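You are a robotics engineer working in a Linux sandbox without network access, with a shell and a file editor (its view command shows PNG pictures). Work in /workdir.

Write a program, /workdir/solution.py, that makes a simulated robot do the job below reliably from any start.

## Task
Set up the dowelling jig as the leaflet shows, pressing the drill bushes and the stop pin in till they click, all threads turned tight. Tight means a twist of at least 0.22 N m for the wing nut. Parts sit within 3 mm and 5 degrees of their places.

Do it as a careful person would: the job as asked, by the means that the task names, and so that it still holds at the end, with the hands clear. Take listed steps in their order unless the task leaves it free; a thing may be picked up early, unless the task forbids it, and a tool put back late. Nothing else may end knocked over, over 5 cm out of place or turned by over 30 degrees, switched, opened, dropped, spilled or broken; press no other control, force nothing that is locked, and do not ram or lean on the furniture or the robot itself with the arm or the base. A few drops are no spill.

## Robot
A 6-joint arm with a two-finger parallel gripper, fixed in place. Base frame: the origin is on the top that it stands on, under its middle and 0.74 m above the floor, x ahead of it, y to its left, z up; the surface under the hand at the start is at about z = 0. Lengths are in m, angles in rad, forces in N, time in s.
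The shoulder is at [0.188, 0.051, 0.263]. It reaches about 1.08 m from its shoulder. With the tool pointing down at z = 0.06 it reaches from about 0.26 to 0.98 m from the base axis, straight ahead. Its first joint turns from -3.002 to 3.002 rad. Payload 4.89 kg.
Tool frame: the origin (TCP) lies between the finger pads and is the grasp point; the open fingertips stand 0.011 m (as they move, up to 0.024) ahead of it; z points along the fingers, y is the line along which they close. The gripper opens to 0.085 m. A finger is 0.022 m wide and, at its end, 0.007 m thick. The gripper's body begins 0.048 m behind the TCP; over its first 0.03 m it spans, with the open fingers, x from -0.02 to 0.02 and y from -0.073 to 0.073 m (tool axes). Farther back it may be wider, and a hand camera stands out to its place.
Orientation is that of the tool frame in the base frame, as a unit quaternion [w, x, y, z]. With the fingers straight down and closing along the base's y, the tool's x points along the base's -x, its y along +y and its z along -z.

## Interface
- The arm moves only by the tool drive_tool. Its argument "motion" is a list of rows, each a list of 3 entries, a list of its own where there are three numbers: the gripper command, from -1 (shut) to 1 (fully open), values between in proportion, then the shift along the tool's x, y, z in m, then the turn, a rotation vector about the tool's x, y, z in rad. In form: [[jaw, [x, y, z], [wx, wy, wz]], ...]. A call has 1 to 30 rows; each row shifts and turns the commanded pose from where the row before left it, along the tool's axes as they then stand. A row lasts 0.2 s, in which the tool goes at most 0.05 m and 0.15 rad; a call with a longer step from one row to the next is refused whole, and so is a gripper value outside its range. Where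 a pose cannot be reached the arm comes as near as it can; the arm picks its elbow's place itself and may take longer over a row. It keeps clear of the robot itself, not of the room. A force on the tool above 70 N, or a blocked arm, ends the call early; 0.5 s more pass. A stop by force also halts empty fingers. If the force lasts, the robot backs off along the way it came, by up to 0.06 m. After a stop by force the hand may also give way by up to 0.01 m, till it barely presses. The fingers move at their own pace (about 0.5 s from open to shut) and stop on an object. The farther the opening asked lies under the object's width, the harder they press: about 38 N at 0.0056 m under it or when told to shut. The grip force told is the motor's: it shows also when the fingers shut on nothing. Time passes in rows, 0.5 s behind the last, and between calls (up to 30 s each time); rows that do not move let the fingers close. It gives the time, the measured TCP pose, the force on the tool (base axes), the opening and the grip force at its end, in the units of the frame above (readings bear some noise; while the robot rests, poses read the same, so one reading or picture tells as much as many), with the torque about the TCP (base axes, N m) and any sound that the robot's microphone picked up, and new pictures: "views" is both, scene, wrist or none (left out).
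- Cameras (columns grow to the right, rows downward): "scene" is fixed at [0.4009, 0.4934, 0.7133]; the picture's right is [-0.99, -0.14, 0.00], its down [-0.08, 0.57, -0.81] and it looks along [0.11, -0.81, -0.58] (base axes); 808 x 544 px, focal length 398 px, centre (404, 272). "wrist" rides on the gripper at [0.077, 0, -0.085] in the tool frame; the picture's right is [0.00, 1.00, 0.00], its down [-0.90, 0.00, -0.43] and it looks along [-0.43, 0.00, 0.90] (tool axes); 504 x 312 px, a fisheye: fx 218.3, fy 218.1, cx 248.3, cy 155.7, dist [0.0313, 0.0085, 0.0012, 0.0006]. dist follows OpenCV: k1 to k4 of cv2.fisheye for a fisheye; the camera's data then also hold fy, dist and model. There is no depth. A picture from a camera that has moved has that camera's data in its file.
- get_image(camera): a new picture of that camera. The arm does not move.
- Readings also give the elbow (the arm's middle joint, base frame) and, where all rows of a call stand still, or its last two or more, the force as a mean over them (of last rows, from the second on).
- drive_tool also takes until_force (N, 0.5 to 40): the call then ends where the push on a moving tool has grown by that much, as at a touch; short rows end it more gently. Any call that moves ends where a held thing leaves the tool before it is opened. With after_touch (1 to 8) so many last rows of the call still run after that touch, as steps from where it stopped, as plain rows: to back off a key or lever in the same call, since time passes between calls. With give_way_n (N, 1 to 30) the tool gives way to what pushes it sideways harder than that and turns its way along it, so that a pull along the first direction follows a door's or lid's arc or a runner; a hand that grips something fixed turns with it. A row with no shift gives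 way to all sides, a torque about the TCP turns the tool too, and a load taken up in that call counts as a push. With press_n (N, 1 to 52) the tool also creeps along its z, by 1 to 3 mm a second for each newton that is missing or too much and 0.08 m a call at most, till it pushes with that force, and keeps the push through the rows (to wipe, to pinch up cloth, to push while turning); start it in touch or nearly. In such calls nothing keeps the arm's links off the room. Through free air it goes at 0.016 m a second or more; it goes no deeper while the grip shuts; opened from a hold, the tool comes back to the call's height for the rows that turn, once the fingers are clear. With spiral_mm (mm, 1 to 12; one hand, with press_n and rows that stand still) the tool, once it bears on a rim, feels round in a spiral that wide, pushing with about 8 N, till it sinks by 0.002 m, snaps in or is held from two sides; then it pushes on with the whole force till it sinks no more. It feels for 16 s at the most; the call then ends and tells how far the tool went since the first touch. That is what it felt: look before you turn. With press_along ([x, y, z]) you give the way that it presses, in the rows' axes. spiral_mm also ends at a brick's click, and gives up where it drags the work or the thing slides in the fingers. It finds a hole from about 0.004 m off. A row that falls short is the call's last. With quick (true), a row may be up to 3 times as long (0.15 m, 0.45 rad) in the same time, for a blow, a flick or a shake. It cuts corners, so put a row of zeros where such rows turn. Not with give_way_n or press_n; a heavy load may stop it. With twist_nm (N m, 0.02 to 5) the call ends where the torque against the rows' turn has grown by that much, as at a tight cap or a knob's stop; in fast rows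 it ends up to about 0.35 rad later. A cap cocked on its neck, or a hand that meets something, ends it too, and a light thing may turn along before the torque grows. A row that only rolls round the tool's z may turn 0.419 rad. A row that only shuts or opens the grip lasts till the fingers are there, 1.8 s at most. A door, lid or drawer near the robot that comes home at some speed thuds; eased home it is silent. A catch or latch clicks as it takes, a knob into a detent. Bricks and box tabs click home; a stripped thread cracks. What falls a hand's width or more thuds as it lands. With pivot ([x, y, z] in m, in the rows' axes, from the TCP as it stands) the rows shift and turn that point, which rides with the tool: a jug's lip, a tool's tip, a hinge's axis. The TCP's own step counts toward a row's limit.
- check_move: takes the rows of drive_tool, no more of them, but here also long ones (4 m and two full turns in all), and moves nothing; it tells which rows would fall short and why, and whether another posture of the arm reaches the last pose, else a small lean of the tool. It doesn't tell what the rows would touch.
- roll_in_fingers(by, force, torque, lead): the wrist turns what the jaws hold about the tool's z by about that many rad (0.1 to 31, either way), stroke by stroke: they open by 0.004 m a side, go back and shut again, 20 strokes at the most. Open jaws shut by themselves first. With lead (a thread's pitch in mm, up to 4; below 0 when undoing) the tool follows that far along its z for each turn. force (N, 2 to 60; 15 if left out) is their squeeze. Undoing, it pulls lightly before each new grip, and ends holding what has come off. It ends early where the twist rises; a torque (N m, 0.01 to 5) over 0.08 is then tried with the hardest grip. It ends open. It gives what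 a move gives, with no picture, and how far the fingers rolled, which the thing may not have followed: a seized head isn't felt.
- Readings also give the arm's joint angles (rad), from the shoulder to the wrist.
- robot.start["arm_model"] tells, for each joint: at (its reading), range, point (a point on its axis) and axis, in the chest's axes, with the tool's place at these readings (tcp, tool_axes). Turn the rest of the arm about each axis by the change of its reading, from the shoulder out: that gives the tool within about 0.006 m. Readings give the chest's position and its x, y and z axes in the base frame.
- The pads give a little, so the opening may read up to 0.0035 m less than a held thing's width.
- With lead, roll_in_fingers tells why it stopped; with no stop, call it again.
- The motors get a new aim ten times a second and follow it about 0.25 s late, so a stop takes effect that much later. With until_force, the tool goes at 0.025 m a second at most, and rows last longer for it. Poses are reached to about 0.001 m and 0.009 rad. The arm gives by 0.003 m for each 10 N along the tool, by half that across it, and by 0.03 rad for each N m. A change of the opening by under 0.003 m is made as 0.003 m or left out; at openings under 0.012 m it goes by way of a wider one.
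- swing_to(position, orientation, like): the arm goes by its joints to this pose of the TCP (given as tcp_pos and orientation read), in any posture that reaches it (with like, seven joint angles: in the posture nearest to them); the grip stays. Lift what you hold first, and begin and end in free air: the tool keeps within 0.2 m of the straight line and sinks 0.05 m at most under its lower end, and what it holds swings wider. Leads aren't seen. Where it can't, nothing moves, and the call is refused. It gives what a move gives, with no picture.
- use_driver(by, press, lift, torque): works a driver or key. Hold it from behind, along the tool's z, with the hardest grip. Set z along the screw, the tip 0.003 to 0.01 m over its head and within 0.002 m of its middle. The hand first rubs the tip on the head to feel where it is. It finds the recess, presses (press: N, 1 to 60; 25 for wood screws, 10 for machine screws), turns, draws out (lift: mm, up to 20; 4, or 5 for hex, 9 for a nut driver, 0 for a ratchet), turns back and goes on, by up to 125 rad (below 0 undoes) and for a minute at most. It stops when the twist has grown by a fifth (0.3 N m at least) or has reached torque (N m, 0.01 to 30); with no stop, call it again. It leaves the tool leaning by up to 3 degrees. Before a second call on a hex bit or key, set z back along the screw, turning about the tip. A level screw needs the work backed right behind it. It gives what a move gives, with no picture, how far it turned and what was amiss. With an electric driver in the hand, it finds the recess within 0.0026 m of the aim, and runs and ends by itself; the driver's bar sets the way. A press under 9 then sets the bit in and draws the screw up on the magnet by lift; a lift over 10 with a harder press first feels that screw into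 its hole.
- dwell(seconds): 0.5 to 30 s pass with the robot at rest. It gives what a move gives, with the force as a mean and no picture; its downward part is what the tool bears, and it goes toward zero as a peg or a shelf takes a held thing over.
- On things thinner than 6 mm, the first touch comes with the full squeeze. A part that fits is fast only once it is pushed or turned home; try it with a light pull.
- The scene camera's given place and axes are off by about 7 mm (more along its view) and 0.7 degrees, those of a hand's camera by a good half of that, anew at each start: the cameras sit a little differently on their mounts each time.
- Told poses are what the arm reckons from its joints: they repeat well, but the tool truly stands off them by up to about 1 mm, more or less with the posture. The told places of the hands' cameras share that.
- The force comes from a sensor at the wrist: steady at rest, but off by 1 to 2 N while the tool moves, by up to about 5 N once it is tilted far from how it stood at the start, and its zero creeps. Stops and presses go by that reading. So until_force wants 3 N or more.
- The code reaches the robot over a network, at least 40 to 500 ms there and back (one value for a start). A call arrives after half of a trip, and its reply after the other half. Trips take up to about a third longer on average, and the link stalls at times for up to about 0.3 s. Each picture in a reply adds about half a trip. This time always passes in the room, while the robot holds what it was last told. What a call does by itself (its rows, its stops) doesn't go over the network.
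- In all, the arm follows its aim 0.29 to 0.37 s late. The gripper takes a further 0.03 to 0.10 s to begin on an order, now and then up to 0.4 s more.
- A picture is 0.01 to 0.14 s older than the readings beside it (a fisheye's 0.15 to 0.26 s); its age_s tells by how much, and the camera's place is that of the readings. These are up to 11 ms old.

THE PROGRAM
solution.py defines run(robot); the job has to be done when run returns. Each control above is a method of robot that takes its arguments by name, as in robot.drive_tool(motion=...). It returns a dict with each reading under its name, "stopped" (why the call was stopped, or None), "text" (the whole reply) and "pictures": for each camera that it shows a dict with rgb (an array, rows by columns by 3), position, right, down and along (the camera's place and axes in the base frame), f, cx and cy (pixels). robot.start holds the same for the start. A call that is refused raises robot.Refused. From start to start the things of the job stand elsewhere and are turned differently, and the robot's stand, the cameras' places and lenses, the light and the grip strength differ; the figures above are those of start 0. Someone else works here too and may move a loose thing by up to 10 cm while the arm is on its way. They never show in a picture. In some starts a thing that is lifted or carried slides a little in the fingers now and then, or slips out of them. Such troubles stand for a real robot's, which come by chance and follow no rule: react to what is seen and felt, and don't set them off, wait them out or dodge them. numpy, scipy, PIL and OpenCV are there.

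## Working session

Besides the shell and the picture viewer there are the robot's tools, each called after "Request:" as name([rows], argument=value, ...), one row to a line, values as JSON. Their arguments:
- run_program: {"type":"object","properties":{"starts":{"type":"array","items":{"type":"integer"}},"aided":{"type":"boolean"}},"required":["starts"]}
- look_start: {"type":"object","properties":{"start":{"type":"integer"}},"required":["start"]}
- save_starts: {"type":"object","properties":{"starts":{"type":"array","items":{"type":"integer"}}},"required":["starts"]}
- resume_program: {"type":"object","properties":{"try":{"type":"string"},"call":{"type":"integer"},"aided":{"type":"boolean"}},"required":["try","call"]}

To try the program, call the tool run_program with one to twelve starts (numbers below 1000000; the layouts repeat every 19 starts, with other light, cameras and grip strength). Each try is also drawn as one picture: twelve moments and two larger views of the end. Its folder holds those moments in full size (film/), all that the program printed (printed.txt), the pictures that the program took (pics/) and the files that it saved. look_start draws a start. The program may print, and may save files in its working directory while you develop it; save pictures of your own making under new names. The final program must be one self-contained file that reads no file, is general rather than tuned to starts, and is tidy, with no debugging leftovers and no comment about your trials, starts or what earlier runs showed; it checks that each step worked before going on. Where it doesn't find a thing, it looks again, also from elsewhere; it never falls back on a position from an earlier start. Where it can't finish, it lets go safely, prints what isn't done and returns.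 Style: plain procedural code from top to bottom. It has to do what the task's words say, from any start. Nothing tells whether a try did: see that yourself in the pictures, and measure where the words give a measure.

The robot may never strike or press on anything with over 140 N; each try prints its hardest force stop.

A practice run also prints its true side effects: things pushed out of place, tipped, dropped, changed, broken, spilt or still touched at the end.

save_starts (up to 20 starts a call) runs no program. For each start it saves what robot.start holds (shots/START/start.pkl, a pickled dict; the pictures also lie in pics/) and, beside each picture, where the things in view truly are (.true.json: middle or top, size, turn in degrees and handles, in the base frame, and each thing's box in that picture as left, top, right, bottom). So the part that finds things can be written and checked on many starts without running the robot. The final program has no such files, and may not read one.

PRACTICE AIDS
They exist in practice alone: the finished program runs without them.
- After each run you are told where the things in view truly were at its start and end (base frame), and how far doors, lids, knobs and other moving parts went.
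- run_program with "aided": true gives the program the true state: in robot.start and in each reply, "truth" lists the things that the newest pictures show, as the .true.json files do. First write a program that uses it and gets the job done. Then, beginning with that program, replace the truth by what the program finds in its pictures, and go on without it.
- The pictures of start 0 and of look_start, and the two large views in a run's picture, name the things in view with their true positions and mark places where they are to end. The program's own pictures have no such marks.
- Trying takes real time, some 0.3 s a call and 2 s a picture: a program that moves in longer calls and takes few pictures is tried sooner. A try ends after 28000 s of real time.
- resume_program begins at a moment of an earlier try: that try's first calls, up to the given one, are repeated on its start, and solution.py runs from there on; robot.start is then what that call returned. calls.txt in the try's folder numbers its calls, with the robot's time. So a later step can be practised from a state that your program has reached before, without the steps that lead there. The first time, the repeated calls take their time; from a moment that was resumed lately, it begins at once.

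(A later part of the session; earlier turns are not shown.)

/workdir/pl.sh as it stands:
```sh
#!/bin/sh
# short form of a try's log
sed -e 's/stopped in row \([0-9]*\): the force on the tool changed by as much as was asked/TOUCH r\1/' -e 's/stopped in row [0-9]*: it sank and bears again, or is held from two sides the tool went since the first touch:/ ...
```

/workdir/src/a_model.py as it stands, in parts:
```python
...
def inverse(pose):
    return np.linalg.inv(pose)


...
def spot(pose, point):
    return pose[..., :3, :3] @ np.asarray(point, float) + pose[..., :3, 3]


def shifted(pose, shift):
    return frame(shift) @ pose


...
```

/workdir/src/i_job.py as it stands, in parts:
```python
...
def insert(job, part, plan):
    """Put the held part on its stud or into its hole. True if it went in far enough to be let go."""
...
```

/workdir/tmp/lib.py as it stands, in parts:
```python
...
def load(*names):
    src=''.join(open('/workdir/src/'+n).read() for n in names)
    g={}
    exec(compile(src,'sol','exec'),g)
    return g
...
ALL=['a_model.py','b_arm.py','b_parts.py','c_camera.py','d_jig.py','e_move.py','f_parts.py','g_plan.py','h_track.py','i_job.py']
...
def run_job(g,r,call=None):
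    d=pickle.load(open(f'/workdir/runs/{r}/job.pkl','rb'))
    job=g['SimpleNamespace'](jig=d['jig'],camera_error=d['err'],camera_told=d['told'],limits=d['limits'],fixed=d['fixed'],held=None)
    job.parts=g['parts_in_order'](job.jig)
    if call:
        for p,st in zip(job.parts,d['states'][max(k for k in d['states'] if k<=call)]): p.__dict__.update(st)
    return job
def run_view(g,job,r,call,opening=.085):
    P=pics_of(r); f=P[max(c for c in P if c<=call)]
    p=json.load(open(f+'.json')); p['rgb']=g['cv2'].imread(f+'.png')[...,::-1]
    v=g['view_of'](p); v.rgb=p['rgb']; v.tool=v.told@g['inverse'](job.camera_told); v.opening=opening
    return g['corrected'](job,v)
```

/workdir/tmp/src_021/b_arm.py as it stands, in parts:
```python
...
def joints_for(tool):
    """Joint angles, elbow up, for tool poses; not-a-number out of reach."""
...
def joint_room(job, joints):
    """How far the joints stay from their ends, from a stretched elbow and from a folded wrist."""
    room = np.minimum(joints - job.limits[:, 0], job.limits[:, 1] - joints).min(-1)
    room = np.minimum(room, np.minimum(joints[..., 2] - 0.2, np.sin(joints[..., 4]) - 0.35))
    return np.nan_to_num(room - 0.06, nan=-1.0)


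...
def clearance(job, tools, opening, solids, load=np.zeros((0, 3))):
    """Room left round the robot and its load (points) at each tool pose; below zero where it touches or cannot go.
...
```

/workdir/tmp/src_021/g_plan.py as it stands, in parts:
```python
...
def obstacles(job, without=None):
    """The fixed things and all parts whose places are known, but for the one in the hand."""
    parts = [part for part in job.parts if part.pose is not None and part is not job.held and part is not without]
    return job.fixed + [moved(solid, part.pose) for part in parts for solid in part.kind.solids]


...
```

```bash
cd /workdir && ./pl.sh 021_start24 200 | awk '$1>=586 && $1<=680'; (python3 tmp/t_plan.py nut 1 3 5 7 9 11 13 15 17 > tmp/p1.txt 2>&1 & python3 tmp/t_plan.py nut 0 2 4 6 8 10 12 14 16 18 > tmp/p2.txt 2>&1; wait); cat tmp/p1.txt tmp/p2.txt | sed 's/win //g' | grep -n NONE
```

```text
 586  1047s   inspect yellow bush True J[-121.4  -99.8   16. ] tilt 180 | err [-1.1  0.1  0. ] tt 180 sc 0.38
 586  1047s   plan_grasp yellow bush direct False hold 0 tilt 60/120 open 12  
 597  1067s   pick yellow bush True J[-122.  -100.2   75.2] tilt 180 | err [-0.5  0.6 -0.8] tt 180 sc 0.46
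 602  1074s    carried True J[ -60.  -230.1   72.8] tilt 90 | err [-0.6 -0.6 -0.2] tt 90
 604  1076s    . {uf: 4} z 26.2 F [0.8, 0.3, 0.8] Tz -0.07 w 25.6 q 2.04 TOUCH r12
 607  1084s   set_down yellow bush None J[ -60.1 -229.8   12.9] tilt 90 | err [ 2.5 -1.9 -0.1] tt 90 
 617  1095s   inspect yellow bush True J[ -56.2 -232.    13. ] tilt 90 | err [-1.4  0.4  0. ] tt 90 sc 0.52
 617  1095s   plan_grasp yellow bush direct True hold 0 tilt 30/60 open 12  
 628  1117s   pick yellow bush True J[ -56.3 -232.4   73.3] tilt 90 | err [-0.3 -0.3  0.3] tt 90 sc 0.54
 635  1127s    carried True J[-0.5 23.5 96.7] tilt 0 | err [ 0.  -0.2  0.7] tt 0
 637  1131s   insert yellow bush True J[-0.3 23.3 68.6] tilt 0 | err [-0.2 -0.   0.6] tt 0 
 640  1136s    travel failed [ 549.54 -301.69  139.8 ] [-0.79  0.42  1.91  2.33  1.57 -0.  ]
 640  1136s    travel failed [ 549.54 -301.69  139.8 ] [-0.79  0.42  1.91  2.33  1.57  0.26]
 640  1136s    travel failed [ 549.54 -301.69  139.8 ] [-0.79  0.42  1.91  2.33  1.57 -0.26]
 640  1136s    travel failed [ 549.54 -301.69  139.8 ] [-0.79  0.42  1.91  2.33  1.57  0.52]
 640  1136s   press_home yellow bush False J[-0.3 23.3 68.6] tilt 0 | err [-0.2 -0.   6.6] tt 0 
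 640  1136s    travel failed [ 604.89 -331.54  146.31] [-0.8   0.72  1.32  1.6   1.46 -0.87]
 640  1136s    travel failed [ 501.62 -355.23  136.29] [-1.09  0.51  1.76  1.89  1.17  1.49]
 640  1136s    travel failed [ 582.26 -354.99  146.31] [-0.92  0.64  1.47  1.75  1.3  -0.49]
 640  1136s    travel failed [ 598.   -306.06  157.08] [-0.76  0.61  1.47  1.75  1.5  -1.34]
 640  1136s    travel failed [ 604.89 -349.07  187.76] [-0.82  0.7   1.23  1.49  1.47 -0.88]
 640  1136s    travel failed [ 573.49 -370.17  187.76] [-0.94  0.6   1.42  1.65  1.31 -0.51]
 640  1136s    travel failed [ 598.   -323.58  198.53] [-0.78  0.59  1.39  1.64  1.51 -1.36]
 640  1136s    travel failed [ 494.73 -347.27  188.52] [-1.09  0.36  1.83  1.94  1.19  2.05]
 640  1136s    travel failed [ 548.84 -367.36   92.08] [-1.    0.75  1.45  1.67  1.25  0.49]
 640  1136s    travel failed [ 521.43 -360.11   95.15] [-1.05  0.66  1.63  1.81  1.19  0.97]
 640  1136s    travel failed [ 542.94 -366.32   94.77] [-1.05  0.67  1.63  1.87  1.13  0.4 ]
 640  1136s    travel failed [ 604.89 -317.52  113.15] [-0.79  0.74  1.38  1.68  1.46 -0.86]
 640  1136s    travel failed [ 494.73 -371.8   246.54] [-1.11  0.33  1.7   1.77  1.2   2.03]
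 640  1136s    travel failed [ 598.   -348.11  256.56] [-0.81  0.58  1.26  1.49  1.51 -1.38]
 640  1136s    travel failed [ 568.   -365.9   256.56] [-0.91  0.49  1.4   1.6   1.38 -0.98]
 640  1136s    travel failed [ 578.2  -329.22  264.55] [-0.81  0.44  1.46  1.67  1.51 -1.89]
 640  1136s   inspect yellow bush False J[-0.3 23.3 68.6] tilt 0 | err [-0.2 -0.   6.6] tt 0 
 640  1136s   travel failed [ 646.49 -309.19  199.05] [-0.72  0.6   1.39  1.78  1.5   0.32]
 640  1136s   travel failed [ 618.82 -316.08  199.05] [-0.78  0.52  1.54  1.9   1.42  0.77]
 640  1136s   travel failed [ 667.01 -289.38  199.05] [-0.64  0.64  1.32  1.74  1.6  -0.11]
 640  1136s   travel failed [ 591.41 -308.21  199.05] [-0.83  0.41  1.72  2.07  1.36  1.26]
 640  1136s   travel failed [ 646.49 -309.19  266.55] [-0.72  0.54  1.3   1.63  1.5   0.32]
 640  1136s   travel failed [ 618.82 -316.08  266.55] [-0.78  0.45  1.45  1.74  1.42  0.77]
 640  1136s   travel failed [ 667.01 -289.38  266.55] [-0.64  0.58  1.23  1.59  1.6  -0.11]
 640  1136s   travel failed [ 591.41 -308.21  266.55] [-0.83  0.34  1.63  1.91  1.36  1.26]
 640  1136s   travel failed [ 646.49 -309.19  145.05] [-0.72  0.66  1.44  1.89  1.5   0.32]
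 640  1136s   travel failed [ 618.82 -316.08  145.05] [-0.78  0.58  1.59  2.01  1.42  0.77]
 640  1136s   travel failed [ 667.01 -289.38  145.05] [-0.64  0.69  1.38  1.85  1.6  -0.11]
 640  1136s   travel failed [ 591.41 -308.21  145.05] [-0.83  0.49  1.77  2.19  1.36  1.26]
 640  1136s   travel failed [ 646.49 -309.19  361.05] [-0.72  0.51  1.11  1.41  1.5   0.32]
 640  1136s   travel failed [ 618.82 -316.08  361.05] [-0.78  0.4   1.27  1.52  1.42  0.77]
 640  1136s   travel failed [ 591.41 -308.21  361.05] [-0.83  0.28  1.47  1.68  1.36  1.26]
 640  1136s   travel failed [ 667.01 -289.38  361.05] [-0.64  0.55  1.03  1.37  1.6  -0.11]
 640  1136s   travel failed [ 478.82 -316.14  199.05] [-0.96  0.28  1.88  1.98  1.45  0.59]
 640  1136s   travel failed [ 506.49 -309.25  199.05] [-0.87  0.35  1.78  1.91  1.53  0.17]
 640  1136s   travel failed [ 527.01 -289.45  199.05] [-0.78  0.37  1.74  1.9   1.63 -0.25]
 640  1136s   travel failed [ 451.41 -308.27  199.05] [-1.04  0.18  2.03  2.1   1.38  1.05]
 640  1136s   travel failed [ 478.82 -316.14  266.55] [-0.96  0.2   1.79  1.81  1.45  0.59]
 640  1136s   travel failed [ 506.49 -309.25  266.55] [-0.87  0.27  1.68  1.74  1.53  0.17]
 640  1136s   travel failed [ 527.01 -289.45  266.55] [-0.78  0.3   1.65  1.74  1.63 -0.25]
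 640  1136s   travel failed [ 451.41 -308.27  266.55] [-1.04  0.09  1.93  1.92  1.38  1.05]
 640  1136s   travel failed [ 478.82 -316.14  145.05] [-0.96  0.36  1.94  2.12  1.45  0.59]
 640  1136s   travel failed [ 506.49 -309.25  145.05] [-0.87  0.42  1.83  2.04  1.53  0.17]
 640  1136s   travel failed [ 527.01 -289.45  145.05] [-0.78  0.44  1.8   2.03  1.63 -0.25]
 640  1136s   travel failed [ 451.41 -308.27  145.05] [-1.04  0.28  2.09  2.26  1.38  1.05]
 640  1136s   travel failed [ 478.82 -316.14  361.05] [-0.96  0.14  1.61  1.57  1.45  0.59]
 640  1136s   travel failed [ 506.49 -309.25  361.05] [-0.87  0.22  1.51  1.51  1.53  0.17]
 640  1136s   travel failed [ 527.01 -289.45  361.05] [-0.78  0.24  1.48  1.5   1.63 -0.25]
 640  1136s   travel failed [ 451.41 -308.27  361.05] [-1.04  0.02  1.76  1.67  1.38  1.05]
 640  1136s   travel failed [ 548.87 -426.11  181.05] [-0.97  0.57  1.5   1.88  1.45  0.59]
 640  1136s   travel failed [ 576.54 -419.22  181.05] [-0.9   0.63  1.38  1.8   1.54  0.15]
 640  1136s   travel failed [ 521.46 -418.24  181.05] [-1.03  0.47  1.67  2.04  1.38  1.05]
 640  1136s   travel failed [ 597.06 -399.41  181.05] [-0.82  0.65  1.36  1.79  1.63 -0.29]
 640  1136s   travel failed [ 548.87 -426.11  248.55] [-0.97  0.5   1.42  1.73  1.45  0.59]
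 640  1136s   travel failed [ 576.54 -419.22  248.55] [-0.9   0.57  1.3   1.65  1.54  0.15]
 640  1136s   travel failed [ 521.46 -418.24  248.55] [-1.03  0.4   1.59  1.88  1.38  1.05]
 640  1136s   travel failed [ 597.06 -399.41  248.55] [-0.82  0.59  1.27  1.65  1.63 -0.29]
 640  1136s   travel failed [ 548.87 -426.11  127.05] [-0.97  0.63  1.55  2.    1.45  0.59]
 640  1136s   travel failed [ 576.54 -419.22  127.05] [-0.9   0.69  1.43  1.91  1.54  0.15]
 640  1136s   travel failed [ 597.06 -399.41  127.05] [-0.82  0.71  1.41  1.9   1.63 -0.29]
 640  1136s   travel failed [ 521.46 -418.24  127.05] [-1.03  0.55  1.72  2.16  1.38  1.05]
 640  1136s   travel failed [ 548.87 -426.11  343.05] [-0.97  0.45  1.25  1.51  1.45  0.59]
 640  1136s   travel failed [ 576.54 -419.22  343.05] [-0.9   0.53  1.12  1.43  1.54  0.15]
 640  1136s   travel failed [ 521.46 -418.24  343.05] [-1.03  0.33  1.43  1.66  1.38  1.05]
 640  1136s   travel failed [ 597.06 -399.41  343.05] [-0.82  0.55  1.09  1.43  1.63 -0.29]
 640  1136s   candidates yellow bush 0  
 640  1136s   travel failed [ 911.05 -124.72  251.05] [-0.36  0.93  0.73  1.69  1.35  1.73]
 640  1136s   travel failed [ 891.25 -104.2   251.05] [-0.33  0.8   1.    1.94  1.41  2.3 ]
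 640  1136s   travel failed [884.36 -76.53 251.05] [-0.27  0.75  1.1   2.06  1.51  2.88]
 640  1136s   travel failed [940.41 -22.43 251.05] [-0.12  1.11  0.38  1.52  1.79 -1.69]
 640  1136s   travel failed [ 911.05 -124.72  336.05] [-0.36  0.94  0.49  1.47  1.35  1.73]
 640  1136s   travel failed [ 891.25 -104.2   336.05] [-0.33  0.76  0.84  1.75  1.41  2.3 ]
 640  1136s   travel failed [884.36 -76.53 336.05] [-0.27  0.71  0.96  1.87  1.51  2.88]
 640  1136s   travel failed [912.74 -29.32 336.05] [-0.14  0.87  0.64  1.65  1.74 -2.25]
 640  1136s   travel failed [ 938.46 -132.58  183.05] [-0.36  1.2   0.34  1.47  1.36  1.2 ]
 640  1136s   travel failed [ 911.05 -124.72  183.05] [-0.36  0.97  0.83  1.84  1.35  1.73]
 640  1136s   travel failed [ 891.25 -104.2   183.05] [-0.33  0.85  1.08  2.08  1.41  2.3 ]
 640  1136s   travel failed [884.36 -76.53 183.05] [-0.27  0.81  1.18  2.2   1.51  2.88]
 640  1136s   travel failed [ 891.25 -104.2   455.05] [-0.33  0.84  0.4   1.38  1.41  2.3 ]
 640  1136s   travel failed [884.36 -76.53 455.05] [-0.27  0.73  0.6   1.55  1.51  2.88]
 640  1136s   travel failed [892.23 -49.12 455.05] [-0.2   0.78  0.51  1.5   1.64 -2.83]
 640  1136s   travel failed [ 851.06 -132.58  446.08] [-0.42  0.69  0.68  1.46  1.29  1.14]
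 640  1136s   travel failed [ 884.5  -376.53  251.05] [-0.61  1.    0.62  1.81  1.45  2.54]
 640  1136s   travel failed [ 912.88 -329.32  251.05] [-0.48  1.07  0.49  1.75  1.69 -2.59]
 640  1136s   travel failed [ 870.6  -401.28  246.15] [-0.68  0.99  0.66  1.82  1.32  1.42]
 640  1136s   travel failed [ 887.48 -383.64  251.64] [-0.62  1.05  0.53  1.74  1.43  1.47]
 640  1136s   travel failed [ 884.5  -376.53  336.05] [-0.61  1.03  0.35  1.57  1.45  2.54]
 640  1136s   travel failed [ 855.97 -392.84  329.45] [-0.68  0.92  0.59  1.67  1.32  1.41]
 640  1136s   travel failed [ 879.03 -369.02  334.95] [-0.61  1.01  0.4   1.56  1.44  1.48]
 640  1136s   travel failed [ 828.57 -404.2   320.07] [-0.73  0.8   0.88  1.9   1.23  1.91]
 640  1136s   travel failed [ 891.39 -404.2   183.05] [-0.65  1.19  0.41  1.68  1.37  1.98]
 640  1136s   travel failed [ 884.5  -376.53  183.05] [-0.61  1.04  0.74  1.95  1.45  2.54]
 640  1136s   travel failed [ 912.88 -329.32  183.05] [-0.48  1.09  0.63  1.91  1.69 -2.59]
 640  1136s   travel failed [ 882.3  -408.03  179.5 ] [-0.67  1.08  0.67  1.91  1.32  1.42]
 640  1136s   travel failed [ 804.93 -404.2   436.7 ] [-0.75  0.74  0.68  1.63  1.22  1.89]
 640  1136s   travel failed [ 816.17 -360.77  440.64] [-0.67  0.67  0.78  1.74  1.34  1.96]
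 640  1136s   travel failed [ 847.69 -328.51  446.08] [-0.58  0.76  0.61  1.64  1.46  2.03]
 640  1136s   travel failed [ 809.6  -419.77  436.9 ] [-0.76  0.78  0.61  1.62  1.23  2.43]
 640  1136s   travel failed [ 726.79 -416.01  251.05] [-0.72  0.92  0.68  1.38  1.61 -0.19]
 640  1136s   travel failed [ 631.39 -414.32  251.05] [-0.89  0.52  1.44  1.99  1.35  1.73]
 640  1136s   travel failed [ 734.66 -388.6   251.05] [-0.65  0.87  0.78  1.48  1.7  -0.64]
 640  1136s   travel failed [ 727.77 -360.93  251.05] [-0.61  0.76  1.    1.67  1.77 -1.12]
 640  1136s   travel failed [ 631.39 -414.32  336.05] [-0.89  0.46  1.31  1.8   1.35  1.73]
 640  1136s   travel failed [ 726.79 -416.01  336.05] [-0.72  0.96  0.39  1.13  1.61 -0.19]
 640  1136s   travel failed [ 734.66 -388.6   336.05] [-0.65  0.88  0.55  1.25  1.7  -0.64]
 640  1136s   travel failed [ 624.5  -386.65  336.05] [-0.86  0.36  1.48  1.98  1.4   2.3 ]
 640  1136s   travel failed [ 726.79 -416.01  183.05] [-0.72  0.95  0.81  1.54  1.61 -0.19]
 640  1136s   travel failed [ 631.39 -414.32  183.05] [-0.89  0.59  1.52  2.14  1.35  1.73]
 640  1136s   travel failed [ 734.66 -388.6   183.05] [-0.65  0.9   0.9   1.63  1.7  -0.64]
 640  1136s   travel failed [ 727.77 -360.93  183.05] [-0.61  0.81  1.1   1.81  1.77 -1.12]
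 640  1136s   travel failed [ 631.39 -414.32  455.05] [-0.89  0.45  1.02  1.5   1.35  1.73]
 640  1136s   travel failed [ 624.5  -386.65  455.05] [-0.86  0.33  1.22  1.69  1.4   2.3 ]
 640  1136s   travel failed [ 707.97 -340.41  455.05] [-0.6   0.6   0.78  1.39  1.79 -1.64]
 640  1136s   travel failed [ 727.77 -360.93  455.05] [-0.61  0.84  0.33  1.07  1.77 -1.12]
 640  1136s   travel failed [ 706.13 -125.81  251.05] [-0.44  0.52  1.38  1.72  1.45  0.59]
 640  1136s   travel failed [ 726.65 -106.01  251.05] [-0.37  0.59  1.25  1.63  1.54  0.15]
 640  1136s   travel failed [ 678.46 -132.7   251.05] [-0.5   0.42  1.56  1.87  1.38  1.06]
 640  1136s   travel failed [734.52 -78.6  251.05] [-0.29  0.61  1.23  1.63  1.63 -0.29]
 640  1136s   travel failed [ 706.13 -125.81  336.05] [-0.44  0.47  1.23  1.52  1.45  0.59]
 640  1136s   travel failed [ 726.65 -106.01  336.05] [-0.37  0.55  1.09  1.43  1.54  0.15]
 640  1136s   travel failed [ 678.46 -132.7   336.05] [-0.5   0.36  1.42  1.67  1.38  1.06]
 640  1136s   travel failed [734.52 -78.6  336.05] [-0.29  0.57  1.07  1.43  1.63 -0.29]
 640  1136s   travel failed [ 706.13 -125.81  183.05] [-0.44  0.58  1.46  1.87  1.45  0.59]
 640  1136s   travel failed [ 726.65 -106.01  183.05] [-0.37  0.65  1.34  1.78  1.54  0.15]
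 640  1136s   travel failed [ 678.46 -132.7   183.05] [-0.5   0.49  1.64  2.02  1.38  1.06]
 640  1136s   travel failed [734.52 -78.6  183.05] [-0.29  0.67  1.32  1.77  1.63 -0.29]
 640  1136s   travel failed [ 706.13 -125.81  455.05] [-0.44  0.48  0.91  1.21  1.45  0.59]
 640  1136s   travel failed [ 678.46 -132.7   455.05] [-0.5   0.34  1.13  1.37  1.38  1.06]
 640  1136s   travel failed [ 726.65 -106.01  455.05] [-0.37  0.58  0.74  1.11  1.54  0.15]
 640  1136s   travel failed [ 651.05 -124.84  455.05] [-0.52  0.2   1.35  1.54  1.35  1.57]
 640  1136s   travel failed [ 446.13 -125.93  251.05] [-0.7  -0.05  2.09  1.84  1.5   0.34]
 640  1136s   travel failed [ 418.46 -132.82  251.05] [-0.82 -0.16  2.2   1.88  1.42  0.74]
 640  1136s   travel failed [ 466.65 -106.13  251.05] [-0.57  0.01  2.03  1.83  1.58 -0.05]
 640  1136s   travel failed [ 391.05 -124.96  251.05] [-0.9  -0.31  2.34  1.94  1.37  1.18]
 640  1136s   travel failed [ 446.13 -125.93  336.05] [-0.7  -0.12  1.93  1.6   1.5   0.34]
 640  1136s   travel failed [ 418.46 -132.82  336.05] [-0.82 -0.24  2.03  1.64  1.42  0.74]
 640  1136s   travel failed [ 466.65 -106.13  336.05] [-0.57 -0.06  1.87  1.59  1.58 -0.05]
 640  1136s   travel failed [ 391.05 -124.96  336.05] [-0.9  -0.39  2.16  1.68  1.37  1.18]
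 640  1136s   travel failed [ 446.13 -125.93  183.05] [-0.7   0.06  2.2   2.05  1.5   0.34]
 640  1136s   travel failed [ 418.46 -132.82  183.05] [-0.82 -0.04  2.31  2.11  1.42  0.74]
 640  1136s   travel failed [ 466.65 -106.13  183.05] [-0.57  0.11  2.13  2.02  1.58 -0.05]
 640  1136s   travel failed [ 391.05 -124.96  183.05] [-0.9  -0.18  2.45  2.19  1.37  1.18]
 640  1136s   travel failed [ 446.13 -125.93  455.05] [-0.7  -0.15  1.65  1.29  1.5   0.34]
 640  1136s   travel failed [ 418.46 -132.82  455.05] [-0.82 -0.26  1.74  1.32  1.42  0.74]
 640  1136s   travel failed [ 466.65 -106.13  455.05] [-0.57 -0.09  1.59  1.28  1.58 -0.05]
 640  1136s   travel failed [ 391.05 -124.96  455.05] [-0.9  -0.4   1.86  1.37  1.37  1.18]
 640  1136s   travel failed [ 446.28 -435.93  251.05] [-1.08  0.38  1.57  1.74  1.58 -0.03]
 640  1136s   travel failed [ 391.2  -434.96  251.05] [-1.24  0.24  1.79  1.88  1.41  0.84]
 640  1136s   travel failed [ 466.79 -416.13  251.05] [-0.99  0.38  1.58  1.77  1.67 -0.45]
 640  1136s   travel failed [ 371.39 -414.44  251.05] [-1.29  0.13  1.95  2.03  1.36  1.32]
 640  1136s   travel failed [ 446.28 -435.93  336.05] [-1.08  0.33  1.43  1.53  1.58 -0.03]
 640  1136s   travel failed [ 391.2  -434.96  336.05] [-1.24  0.17  1.64  1.67  1.41  0.84]
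 640  1136s   travel failed [ 466.79 -416.13  336.05] [-0.99  0.32  1.44  1.56  1.67 -0.45]
 640  1136s   travel failed [ 371.39 -414.44  336.05] [-1.29  0.05  1.81  1.8   1.36  1.32]
 640  1136s   travel failed [ 446.28 -435.93  183.05] [-1.08  0.46  1.66  1.9   1.58 -0.03]
 640  1136s   travel failed [ 391.2  -434.96  183.05] [-1.24  0.33  1.87  2.06  1.41  0.84]
 640  1136s   travel failed [ 466.79 -416.13  183.05] [-0.99  0.46  1.67  1.93  1.67 -0.45]
 640  1136s   travel failed [ 371.39 -414.44  183.05] [-1.29  0.23  2.04  2.22  1.36  1.32]
 640  1136s   travel failed [ 391.2  -434.96  455.05] [-1.24  0.15  1.36  1.37  1.41  0.84]
 640  1136s   travel failed [ 446.28 -435.93  455.05] [-1.08  0.32  1.13  1.23  1.58 -0.03]
 640  1136s   travel failed [ 371.39 -414.44  455.05] [-1.29  0.01  1.54  1.49  1.36  1.32]
 640  1136s   travel failed [ 466.79 -416.13  455.05] [-0.99  0.31  1.15  1.26  1.67 -0.45]
 640  1136s   travel failed [ 186.27 -426.05  251.05] [-1.53  0.07  1.97  1.85  1.67 -0.47]
 640  1136s   travel failed [ 206.79 -406.25  251.05] [-1.44  0.03  2.04  1.93  1.74 -0.9 ]
 640  1136s   travel failed [ 214.66 -378.84  251.05] [-1.39 -0.07  2.16  2.05  1.79 -1.38]
 640  1136s   travel failed [ 207.76 -351.17  251.05] [-1.4  -0.2   2.3   2.18  1.78 -1.93]
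 640  1136s   travel failed [ 186.27 -426.05  336.05] [-1.53 -0.    1.82  1.62  1.67 -0.47]
 640  1136s   travel failed [ 206.79 -406.25  336.05] [-1.44 -0.06  1.89  1.7   1.74 -0.9 ]
 640  1136s   travel failed [ 214.66 -378.84  336.05] [-1.39 -0.16  2.    1.8   1.79 -1.38]
 640  1136s   travel failed [ 207.76 -351.17  336.05] [-1.4  -0.3   2.14  1.92  1.78 -1.93]
 640  1136s   travel failed [ 186.27 -426.05  183.05] [-1.53  0.17  2.07  2.04  1.67 -0.47]
 640  1136s   travel failed [ 206.79 -406.25  183.05] [-1.44  0.13  2.14  2.13  1.74 -0.9 ]
 640  1136s   travel failed [ 214.66 -378.84  183.05] [-1.39  0.05  2.26  2.27  1.79 -1.38]
 640  1136s   travel failed [ 207.76 -351.17  183.05] [-1.4  -0.06  2.41  2.43  1.78 -1.93]
 640  1136s   travel failed [ 186.27 -426.05  455.05] [-1.53 -0.03  1.54  1.32  1.67 -0.47]
 640  1136s   travel failed [ 206.79 -406.25  455.05] [-1.44 -0.09  1.61  1.39  1.74 -0.9 ]
 640  1136s   travel failed [ 214.66 -378.84  455.05] [-1.39 -0.19  1.72  1.49  1.79 -1.38]
 640  1136s   travel failed [ 207.76 -351.17  455.05] [-1.4  -0.33  1.85  1.6   1.78 -1.93]
 640  1136s   travel failed [ 205.38 -132.94  246.53] [-1.29 -0.61  2.46  1.58  1.7   0.32]
 640  1136s   travel failed [ 199.56 -109.21  251.98] [-1.28 -0.79  2.51  1.55  1.7   0.32]
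 640  1136s   travel failed [ 232.5  -126.05  241.04] [-1.07 -0.47  2.41  1.63  1.75  0.02]
 640  1136s   travel failed [ 198.61 -156.13  241.04] [-1.39 -0.49  2.42  1.58  1.68  0.22]
 640  1136s   travel failed [ 186.13 -126.05  336.05] [-1.47 -0.79  2.28  1.29  1.66 -0.41]
 640  1136s   travel failed [ 206.65 -106.25  336.05] [-1.21 -0.78  2.29  1.34  1.71 -0.68]
 640  1136s   travel failed [ 158.46 -132.94  336.05] [-1.77 -0.87  2.3   1.21  1.61 -0.2 ]
 640  1136s   travel failed [214.52 -78.84 336.05] [-1.01 -0.83  2.31  1.37  1.76 -1.  ]
 640  1136s   travel failed [ 218.99 -126.05  174.39] [-1.12 -0.39  2.57  1.87  1.76 -0.02]
 640  1136s   travel failed [ 186.91 -149.37  174.39] [-1.43 -0.42  2.58  1.81  1.69  0.18]
 640  1136s   travel failed [ 214.23 -142.28  170.32] [-1.22 -0.31  2.54  1.85  1.73 -0.13]
 640  1136s   travel failed [ 174.68 -161.04  170.32] [-1.56 -0.38  2.56  1.79  1.66  0.04]
 640  1136s   travel failed [ 186.13 -126.05  455.05] [-1.47 -0.72  1.96  1.03  1.66 -0.41]
 640  1136s   travel failed [ 206.65 -106.25  455.05] [-1.21 -0.72  1.96  1.08  1.71 -0.68]
 640  1136s   travel failed [ 158.46 -132.94  455.05] [-1.77 -0.78  1.97  0.97  1.61 -0.2 ]
 640  1136s   travel failed [214.52 -78.84 455.05] [-1.01 -0.76  1.99  1.11  1.76 -1.  ]
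 640  1136s   candidates yellow bush 0  
2:  |STAGE(60->15) 15/75 s7 a3.1|0/0 s7 a3.3|STAGE(23->90) 11/112 s7 a0.2|STAGE(62->30) h2 0/90 s7 a1.0|STAGE(62->30) h1 0/90 s7 a1.0|NONE|
4:3 38/53 s7 a1.1|23/23 s7 a3.5|STAGE(60->30) 33/90 s7 a0.2|STAGE(15->90) h5 36/84 s21 a1.2|STAGE(60->90) h6 39/90 s11 a2.0|NONE|
5:  |STAGE(60->23) 8/83 s7 a3.0|0/0 s7 a4.3|STAGE(23->90) 11/112 s7 a0.2|STAGE(62->30) h2 0/90 s7 a1.0|STAGE(62->30) h1 0/90 s7 a1.0|NONE|
8:  |38/53 s7 a1.1|0/0 s7 a3.3|STAGE(45->38) 41/83 s8 a0.3|STAGE(15->90) h6 6/90 s11 a2.5|STAGE(15->90) h6 6/90 s11 a2.5|NONE|
10:7 STAGE(45->23) 23/68 s7 a1.9|0/0 s7 a7.3|STAGE(15->90) 18/105 s7 a0.2|STAGE(62->30) h2 0/90 s7 a1.0|STAGE(62->30) h1 0/90 s7 a1.0|NONE|
14:  |STAGE(0->90) h4 0/90 s16 a4.0|NONE|NONE|STAGE(15->90) h5 9/84 s14 a2.8|STAGE(15->90) h4 15/101 s16 a1.2|NONE|
16:11 STAGE(0->90) h6 0/90 s11 a4.0|h10 0/0 s7 a2.5|NONE|STAGE(15->90) h6 6/90 s11 a3.2|STAGE(15->90) h6 6/90 s11 a2.8|NONE|
17:  |38/53 s7 a1.1|15/15 s7 a3.2|STAGE(60->30) 33/90 s7 a0.2|STAGE(30->90) h5 13/79 s18 a0.8|NONE|NONE|
20:  |30/60 s7 a1.4|0/0 s7 a5.3|STAGE(60->38) 26/97 s7 a0.4|STAGE(62->30) h2 0/90 s7 a1.0|STAGE(62->30) h1 0/90 s7 a1.0|NONE|
23:  |45/45 s7 a1.2|0/0 s7 a4.3|STAGE(60->30) 33/90 s7 a0.2|STAGE(62->30) h2 0/90 s7 a1.0|STAGE(62->30) h1 0/90 s7 a1.0|NONE|
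31:2 30/60 s7 a4.7|0/0 s7 a9.3|STAGE(38->90) 4/127 s7 a1.1|STAGE(62->30) h2 0/90 s7 a1.0|STAGE(62->30) h1 0/90 s7 a1.0|NONE|
37:6 STAGE(60->38) 8/97 s7 a3.2|15/15 s7 a3.7|STAGE(38->90) 4/127 s7 a1.0|STAGE(62->38) h2 8/97 s7 a0.2|STAGE(62->38) h1 8/97 s7 a0.2|NONE|
38:  |38/53 s7 a1.1|0/0 s7 a5.3|STAGE(60->30) 33/90 s7 a0.2|STAGE(62->30) h2 0/90 s7 a1.0|STAGE(62->30) h1 0/90 s7 a1.0|NONE|
40:8 45/45 s7 a0.9|23/23 s7 a4.6|STAGE(45->23) 56/68 s8 a0.8|NONE|NONE|STAGE(4->123) 53/127 s7 a1.1|
41:  |STAGE(60->23) 8/83 s7 a3.0|8/8 s7 a5.9|STAGE(23->90) 11/112 s7 a0.5|STAGE(62->30) h2 0/90 s7 a1.0|STAGE(62->30) h1 0/90 s7 a1.0|NONE|
43:10 STAGE(23->90) 23/112 s7 a2.8|15/15 s7 a3.2|STAGE(53->90) 19/142 s7 a0.6|STAGE(45->90) h6 24/90 s11 a2.4|STAGE(0->90) h6 21/90 s11 a2.5|NONE|
49:14 STAGE(33->30) h3 30/62 s9 a0.9|h10 15/15 s7 a1.3|NONE|STAGE(30->90) h6 9/90 s11 a3.3|STAGE(0->90) h6 21/90 s11 a2.5|NONE|
52:16 30/60 s7 a0.7|23/23 s7 a2.9|STAGE(60->30) 33/90 s7 a0.2|STAGE(30->90) h7 50/79 s22 a2.1|NONE|NONE|
53:  |30/60 s7 a1.4|0/0 s7 a3.3|STAGE(60->30) 33/90 s7 a0.2|STAGE(62->30) h2 0/90 s7 a1.0|STAGE(62->30) h1 0/90 s7 a1.0|NONE|
55:18 STAGE(45->23) 23/68 s7 a1.3|0/0 s7 a7.3|STAGE(15->90) 18/105 s7 a0.2|STAGE(62->30) h2 0/90 s7 a1.0|STAGE(62->30) h1 0/90 s7 a1.0|NONE|
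56:  |STAGE(15->90) h3 15/104 s13 a1.7|h1 0/0 s7 a7.3|STAGE(4->123) 4/127 s7 a2.0 TIGHT2|NONE|STAGE(15->90) h4 15/101 s22 a1.3 TIGHT2|STAGE(49->123) 8/172 s7 a1.4 TIGHT4|
```

```bash
cd /workdir && ./pl.sh 021_start24 200 | grep -v "travel failed" | awk '$1>=637' | head -30; tail -3 runs/021_start24/printed.txt; for r in runs/021_start*; do echo $r $(grep -c "travel failed" $r/printed.txt) $(tail -2 $r/printed.txt | head -1); done; sed -n '632,645p' runs/021_start24/calls.txt | cut -c1-250
```

```text
 637  1131s   insert yellow bush True J[-0.3 23.3 68.6] tilt 0 | err [-0.2 -0.   0.6] tt 0 
 640  1136s   press_home yellow bush False J[-0.3 23.3 68.6] tilt 0 | err [-0.2 -0.   6.6] tt 0 
 640  1136s   inspect yellow bush False J[-0.3 23.3 68.6] tilt 0 | err [-0.2 -0.   6.6] tt 0 
 640  1136s   candidates yellow bush 0  
 640  1136s   candidates yellow bush 0  
 717  1259s   candidates yellow bush 1  
 727  1278s   inspect yellow bush True J[ 0.1 22.3 60.6] tilt 0 | err [-0.5  1.1 -1.4] tt 0 sc 0.44
 732  1288s    . {uf: 4} z 101.4 F [1.3, 0.7, 1.5] Tz 0.0 w 0.0 q -0.00 TOUCH r21
 733  1293s    . {pn: 15} z 100.2 F [-1.7, 2.7, 13.9] Tz 0.0 w 0.0 q -0.00  heard: snap
 735  1298s   press_home yellow bush True J[ 0. 24. 60.] tilt 0 | err [-1.5 -0.7 -0. ] tt 0 
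 735  1298s  fit yellow bush True J[ 0. 24. 60.] tilt 0 | err [-1.5 -0.7 -0. ] tt 0 
 735  1298s  > fit blue bush
 746  1311s   inspect blue bush True J[181.1 -74.3  16. ] tilt 0 | err [-0.6  0.5  0. ] tt 0 sc 0.5
 746  1311s   plan_grasp blue bush direct True hold 0 tilt 0/0 open 12  
 757  1332s   pick blue bush True J[181.3 -74.3  76.3] tilt 0 | err [-0.8  0.5 -0.7] tt 0 sc 0.53
 764  1338s    carried True J[47.7 24.3 96. ] tilt 0 | err [-0.2 -0.  -0. ] tt 0
 766  1340s    . {uf: 5} z 104.5 F [1.8, 1.4, -0.3] Tz -0.01 w 27.5 q -0.85 TOUCH r8
 767  1342s    . {pn: 8 sp: 4} z 88.0 F [1.5, -0.3, 0.9] Tz -0.01 w 27.2 q -0.84 SANK [0.0, 0.0011, 0.0003]
 767  1349s   insert blue bush True J[47.9 22.8 61.5] tilt 1 | err [-0.4  0.5 -0.5] tt 1 
 775  1360s    . {uf: 4} z 101.2 F [2.6, 0.4, 1.3] Tz 0.01 w 0.0 q -0.07 TOUCH r22
 776  1365s    . {pn: 15} z 100.1 F [-0.5, 2.7, 13.4] Tz 0.0 w 0.0 q -0.07  heard: snap
 778  1370s   press_home blue bush True J[48. 24. 60.] tilt 0 | err [-1.5 -0.7 -0. ] tt 0 
 778  1370s  fit blue bush True J[48. 24. 60.] tilt 0 | err [-1.5 -0.7 -0. ] tt 0 
 778  1370s  > fit stop pin
 788  1381s   inspect stop pin True J[186.8  42.7   9. ] tilt 90 | err [-0.3  0.6  0. ] tt 90 sc 0.49
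 788  1381s   plan_grasp stop pin direct False hold 4 tilt 15/90 open 12  
 799  1402s   pick stop pin True J[186.9  42.5  68.3] tilt 90 | err [-0.4  0.7 -0.7] tt 90 sc 0.48
 806  1408s    carried True J[ -30.1 -229.8   69.2] tilt 90 | err [-0.5  0.1  0.2] tt 90
 808  1410s    . {uf: 4} z 27.0 F [1.5, 0.6, 1.0] Tz 0.01 w 38.0 q -1.39 TOUCH r12
 811  1419s   set_down stop pin None J[ -30.1 -229.8    9. ] tilt 90 | err [-1.5 -1.9 -0. ] tt 90 
 852  1485s  fit stop pin True J[-60. -33.  23.] tilt 0 | err [-0.5  0.3 -0. ] true tilt 0 
The jig is set up.
real 2044 s
runs/021_start20 0 The jig is set up.
runs/021_start22 0 The jig is set up.
runs/021_start24 199 The jig is set up.
runs/021_start25 1 The jig is set up.
runs/021_start26 17 The jig is set up.
runs/021_start27 0 The jig is set up.
runs/021_start28 0 Not done: wing nut, wing nut, red bush, yellow bush, blue bush, stop pin.
runs/021_start29 0 The jig is set up.
runs/021_start30 0 Not done: wing nut, wing nut, red bush, yellow bush, blue bush, stop pin.
runs/021_start31 1 The jig is set up.
runs/021_start32 4 The jig is set up.
runs/021_start33 0 The jig is set up.
632 1125.8 s drive_tool
633 1126.9 s swing_to
634 1127.1 s check_move
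635 1127.4 s get_image
636 1128.6 s drive_tool
637 1131.4 s drive_tool
638 1132.9 s drive_tool
639 1134.6 s drive_tool
640 1136.2 s drive_tool
641 1163.0 s check_move
642 1167.7 s drive_tool
643 1168.8 s swing_to
644 1169.8 s drive_tool
645 1170.1 s get_image
```

```bash
cd /workdir && cat > tmp/t_trap.py <<'EOF'
import sys; sys.path.insert(0,'tmp')
from lib import *
g=load(*ALL); globals().update(g)
np.set_printoptions(precision=1,suppress=True,linewidth=200)
r='021_start24'; job=run_job(g,r,640); v=run_view(g,job,r,635)
T=shifted(v.tool,Z*.0319); print(np.degrees(np.arccos(-T[2,2])), joints_for(T), spot(inverse(job.jig),T[:3,3])*1000, job.jig[:3,:3].T@T[:3,:3])
ups=np.array([shifted(T,Z*h) for h in np.arange(0,.25,.02)])
sol=obstacles(job)
print(1000*clearance(job,ups,.085,sol)); print(1000*clearance(job,ups,.085,[]))
for i,s in enumerate(sol):
    c=clearance(job,ups,.085,[s])
    if (c<clearance(job,ups,.085,[])-1e-6).any() and c.min()<.02: print(i,1000*c)
print(joint_room(job,joints_for(ups))*100)
EOF
python3 tmp/t_trap.py
```

```text
60.016435591622376 [-1.1  0.7  1.5  1.3  0.9  0.4] [  4.3  39.8 147.6] [[-0.1 -1.  -0.2]
 [-0.5  0.3 -0.8]
 [ 0.9 -0.  -0.5]]
[  9.  -11.  -31.  -35.1 -35.1 -35.1 -35.1 -35.1 -35.1 -35.1 -35.1 -35.1 -35.1]
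[50. 50. 50. 50. 50. 50. 50. 50. 50. 50. 50. 50. 50.]
5 [  9.  -11.  -31.  -35.1 -35.1 -35.1 -35.1 -35.1 -35.1 -35.1 -35.1 -35.1 -35.1]
[39.6 39.6 39.6 39.6 39.6 39.6 39.6 39.6 39.6 39.6 39.6 39.6 39.6]
```

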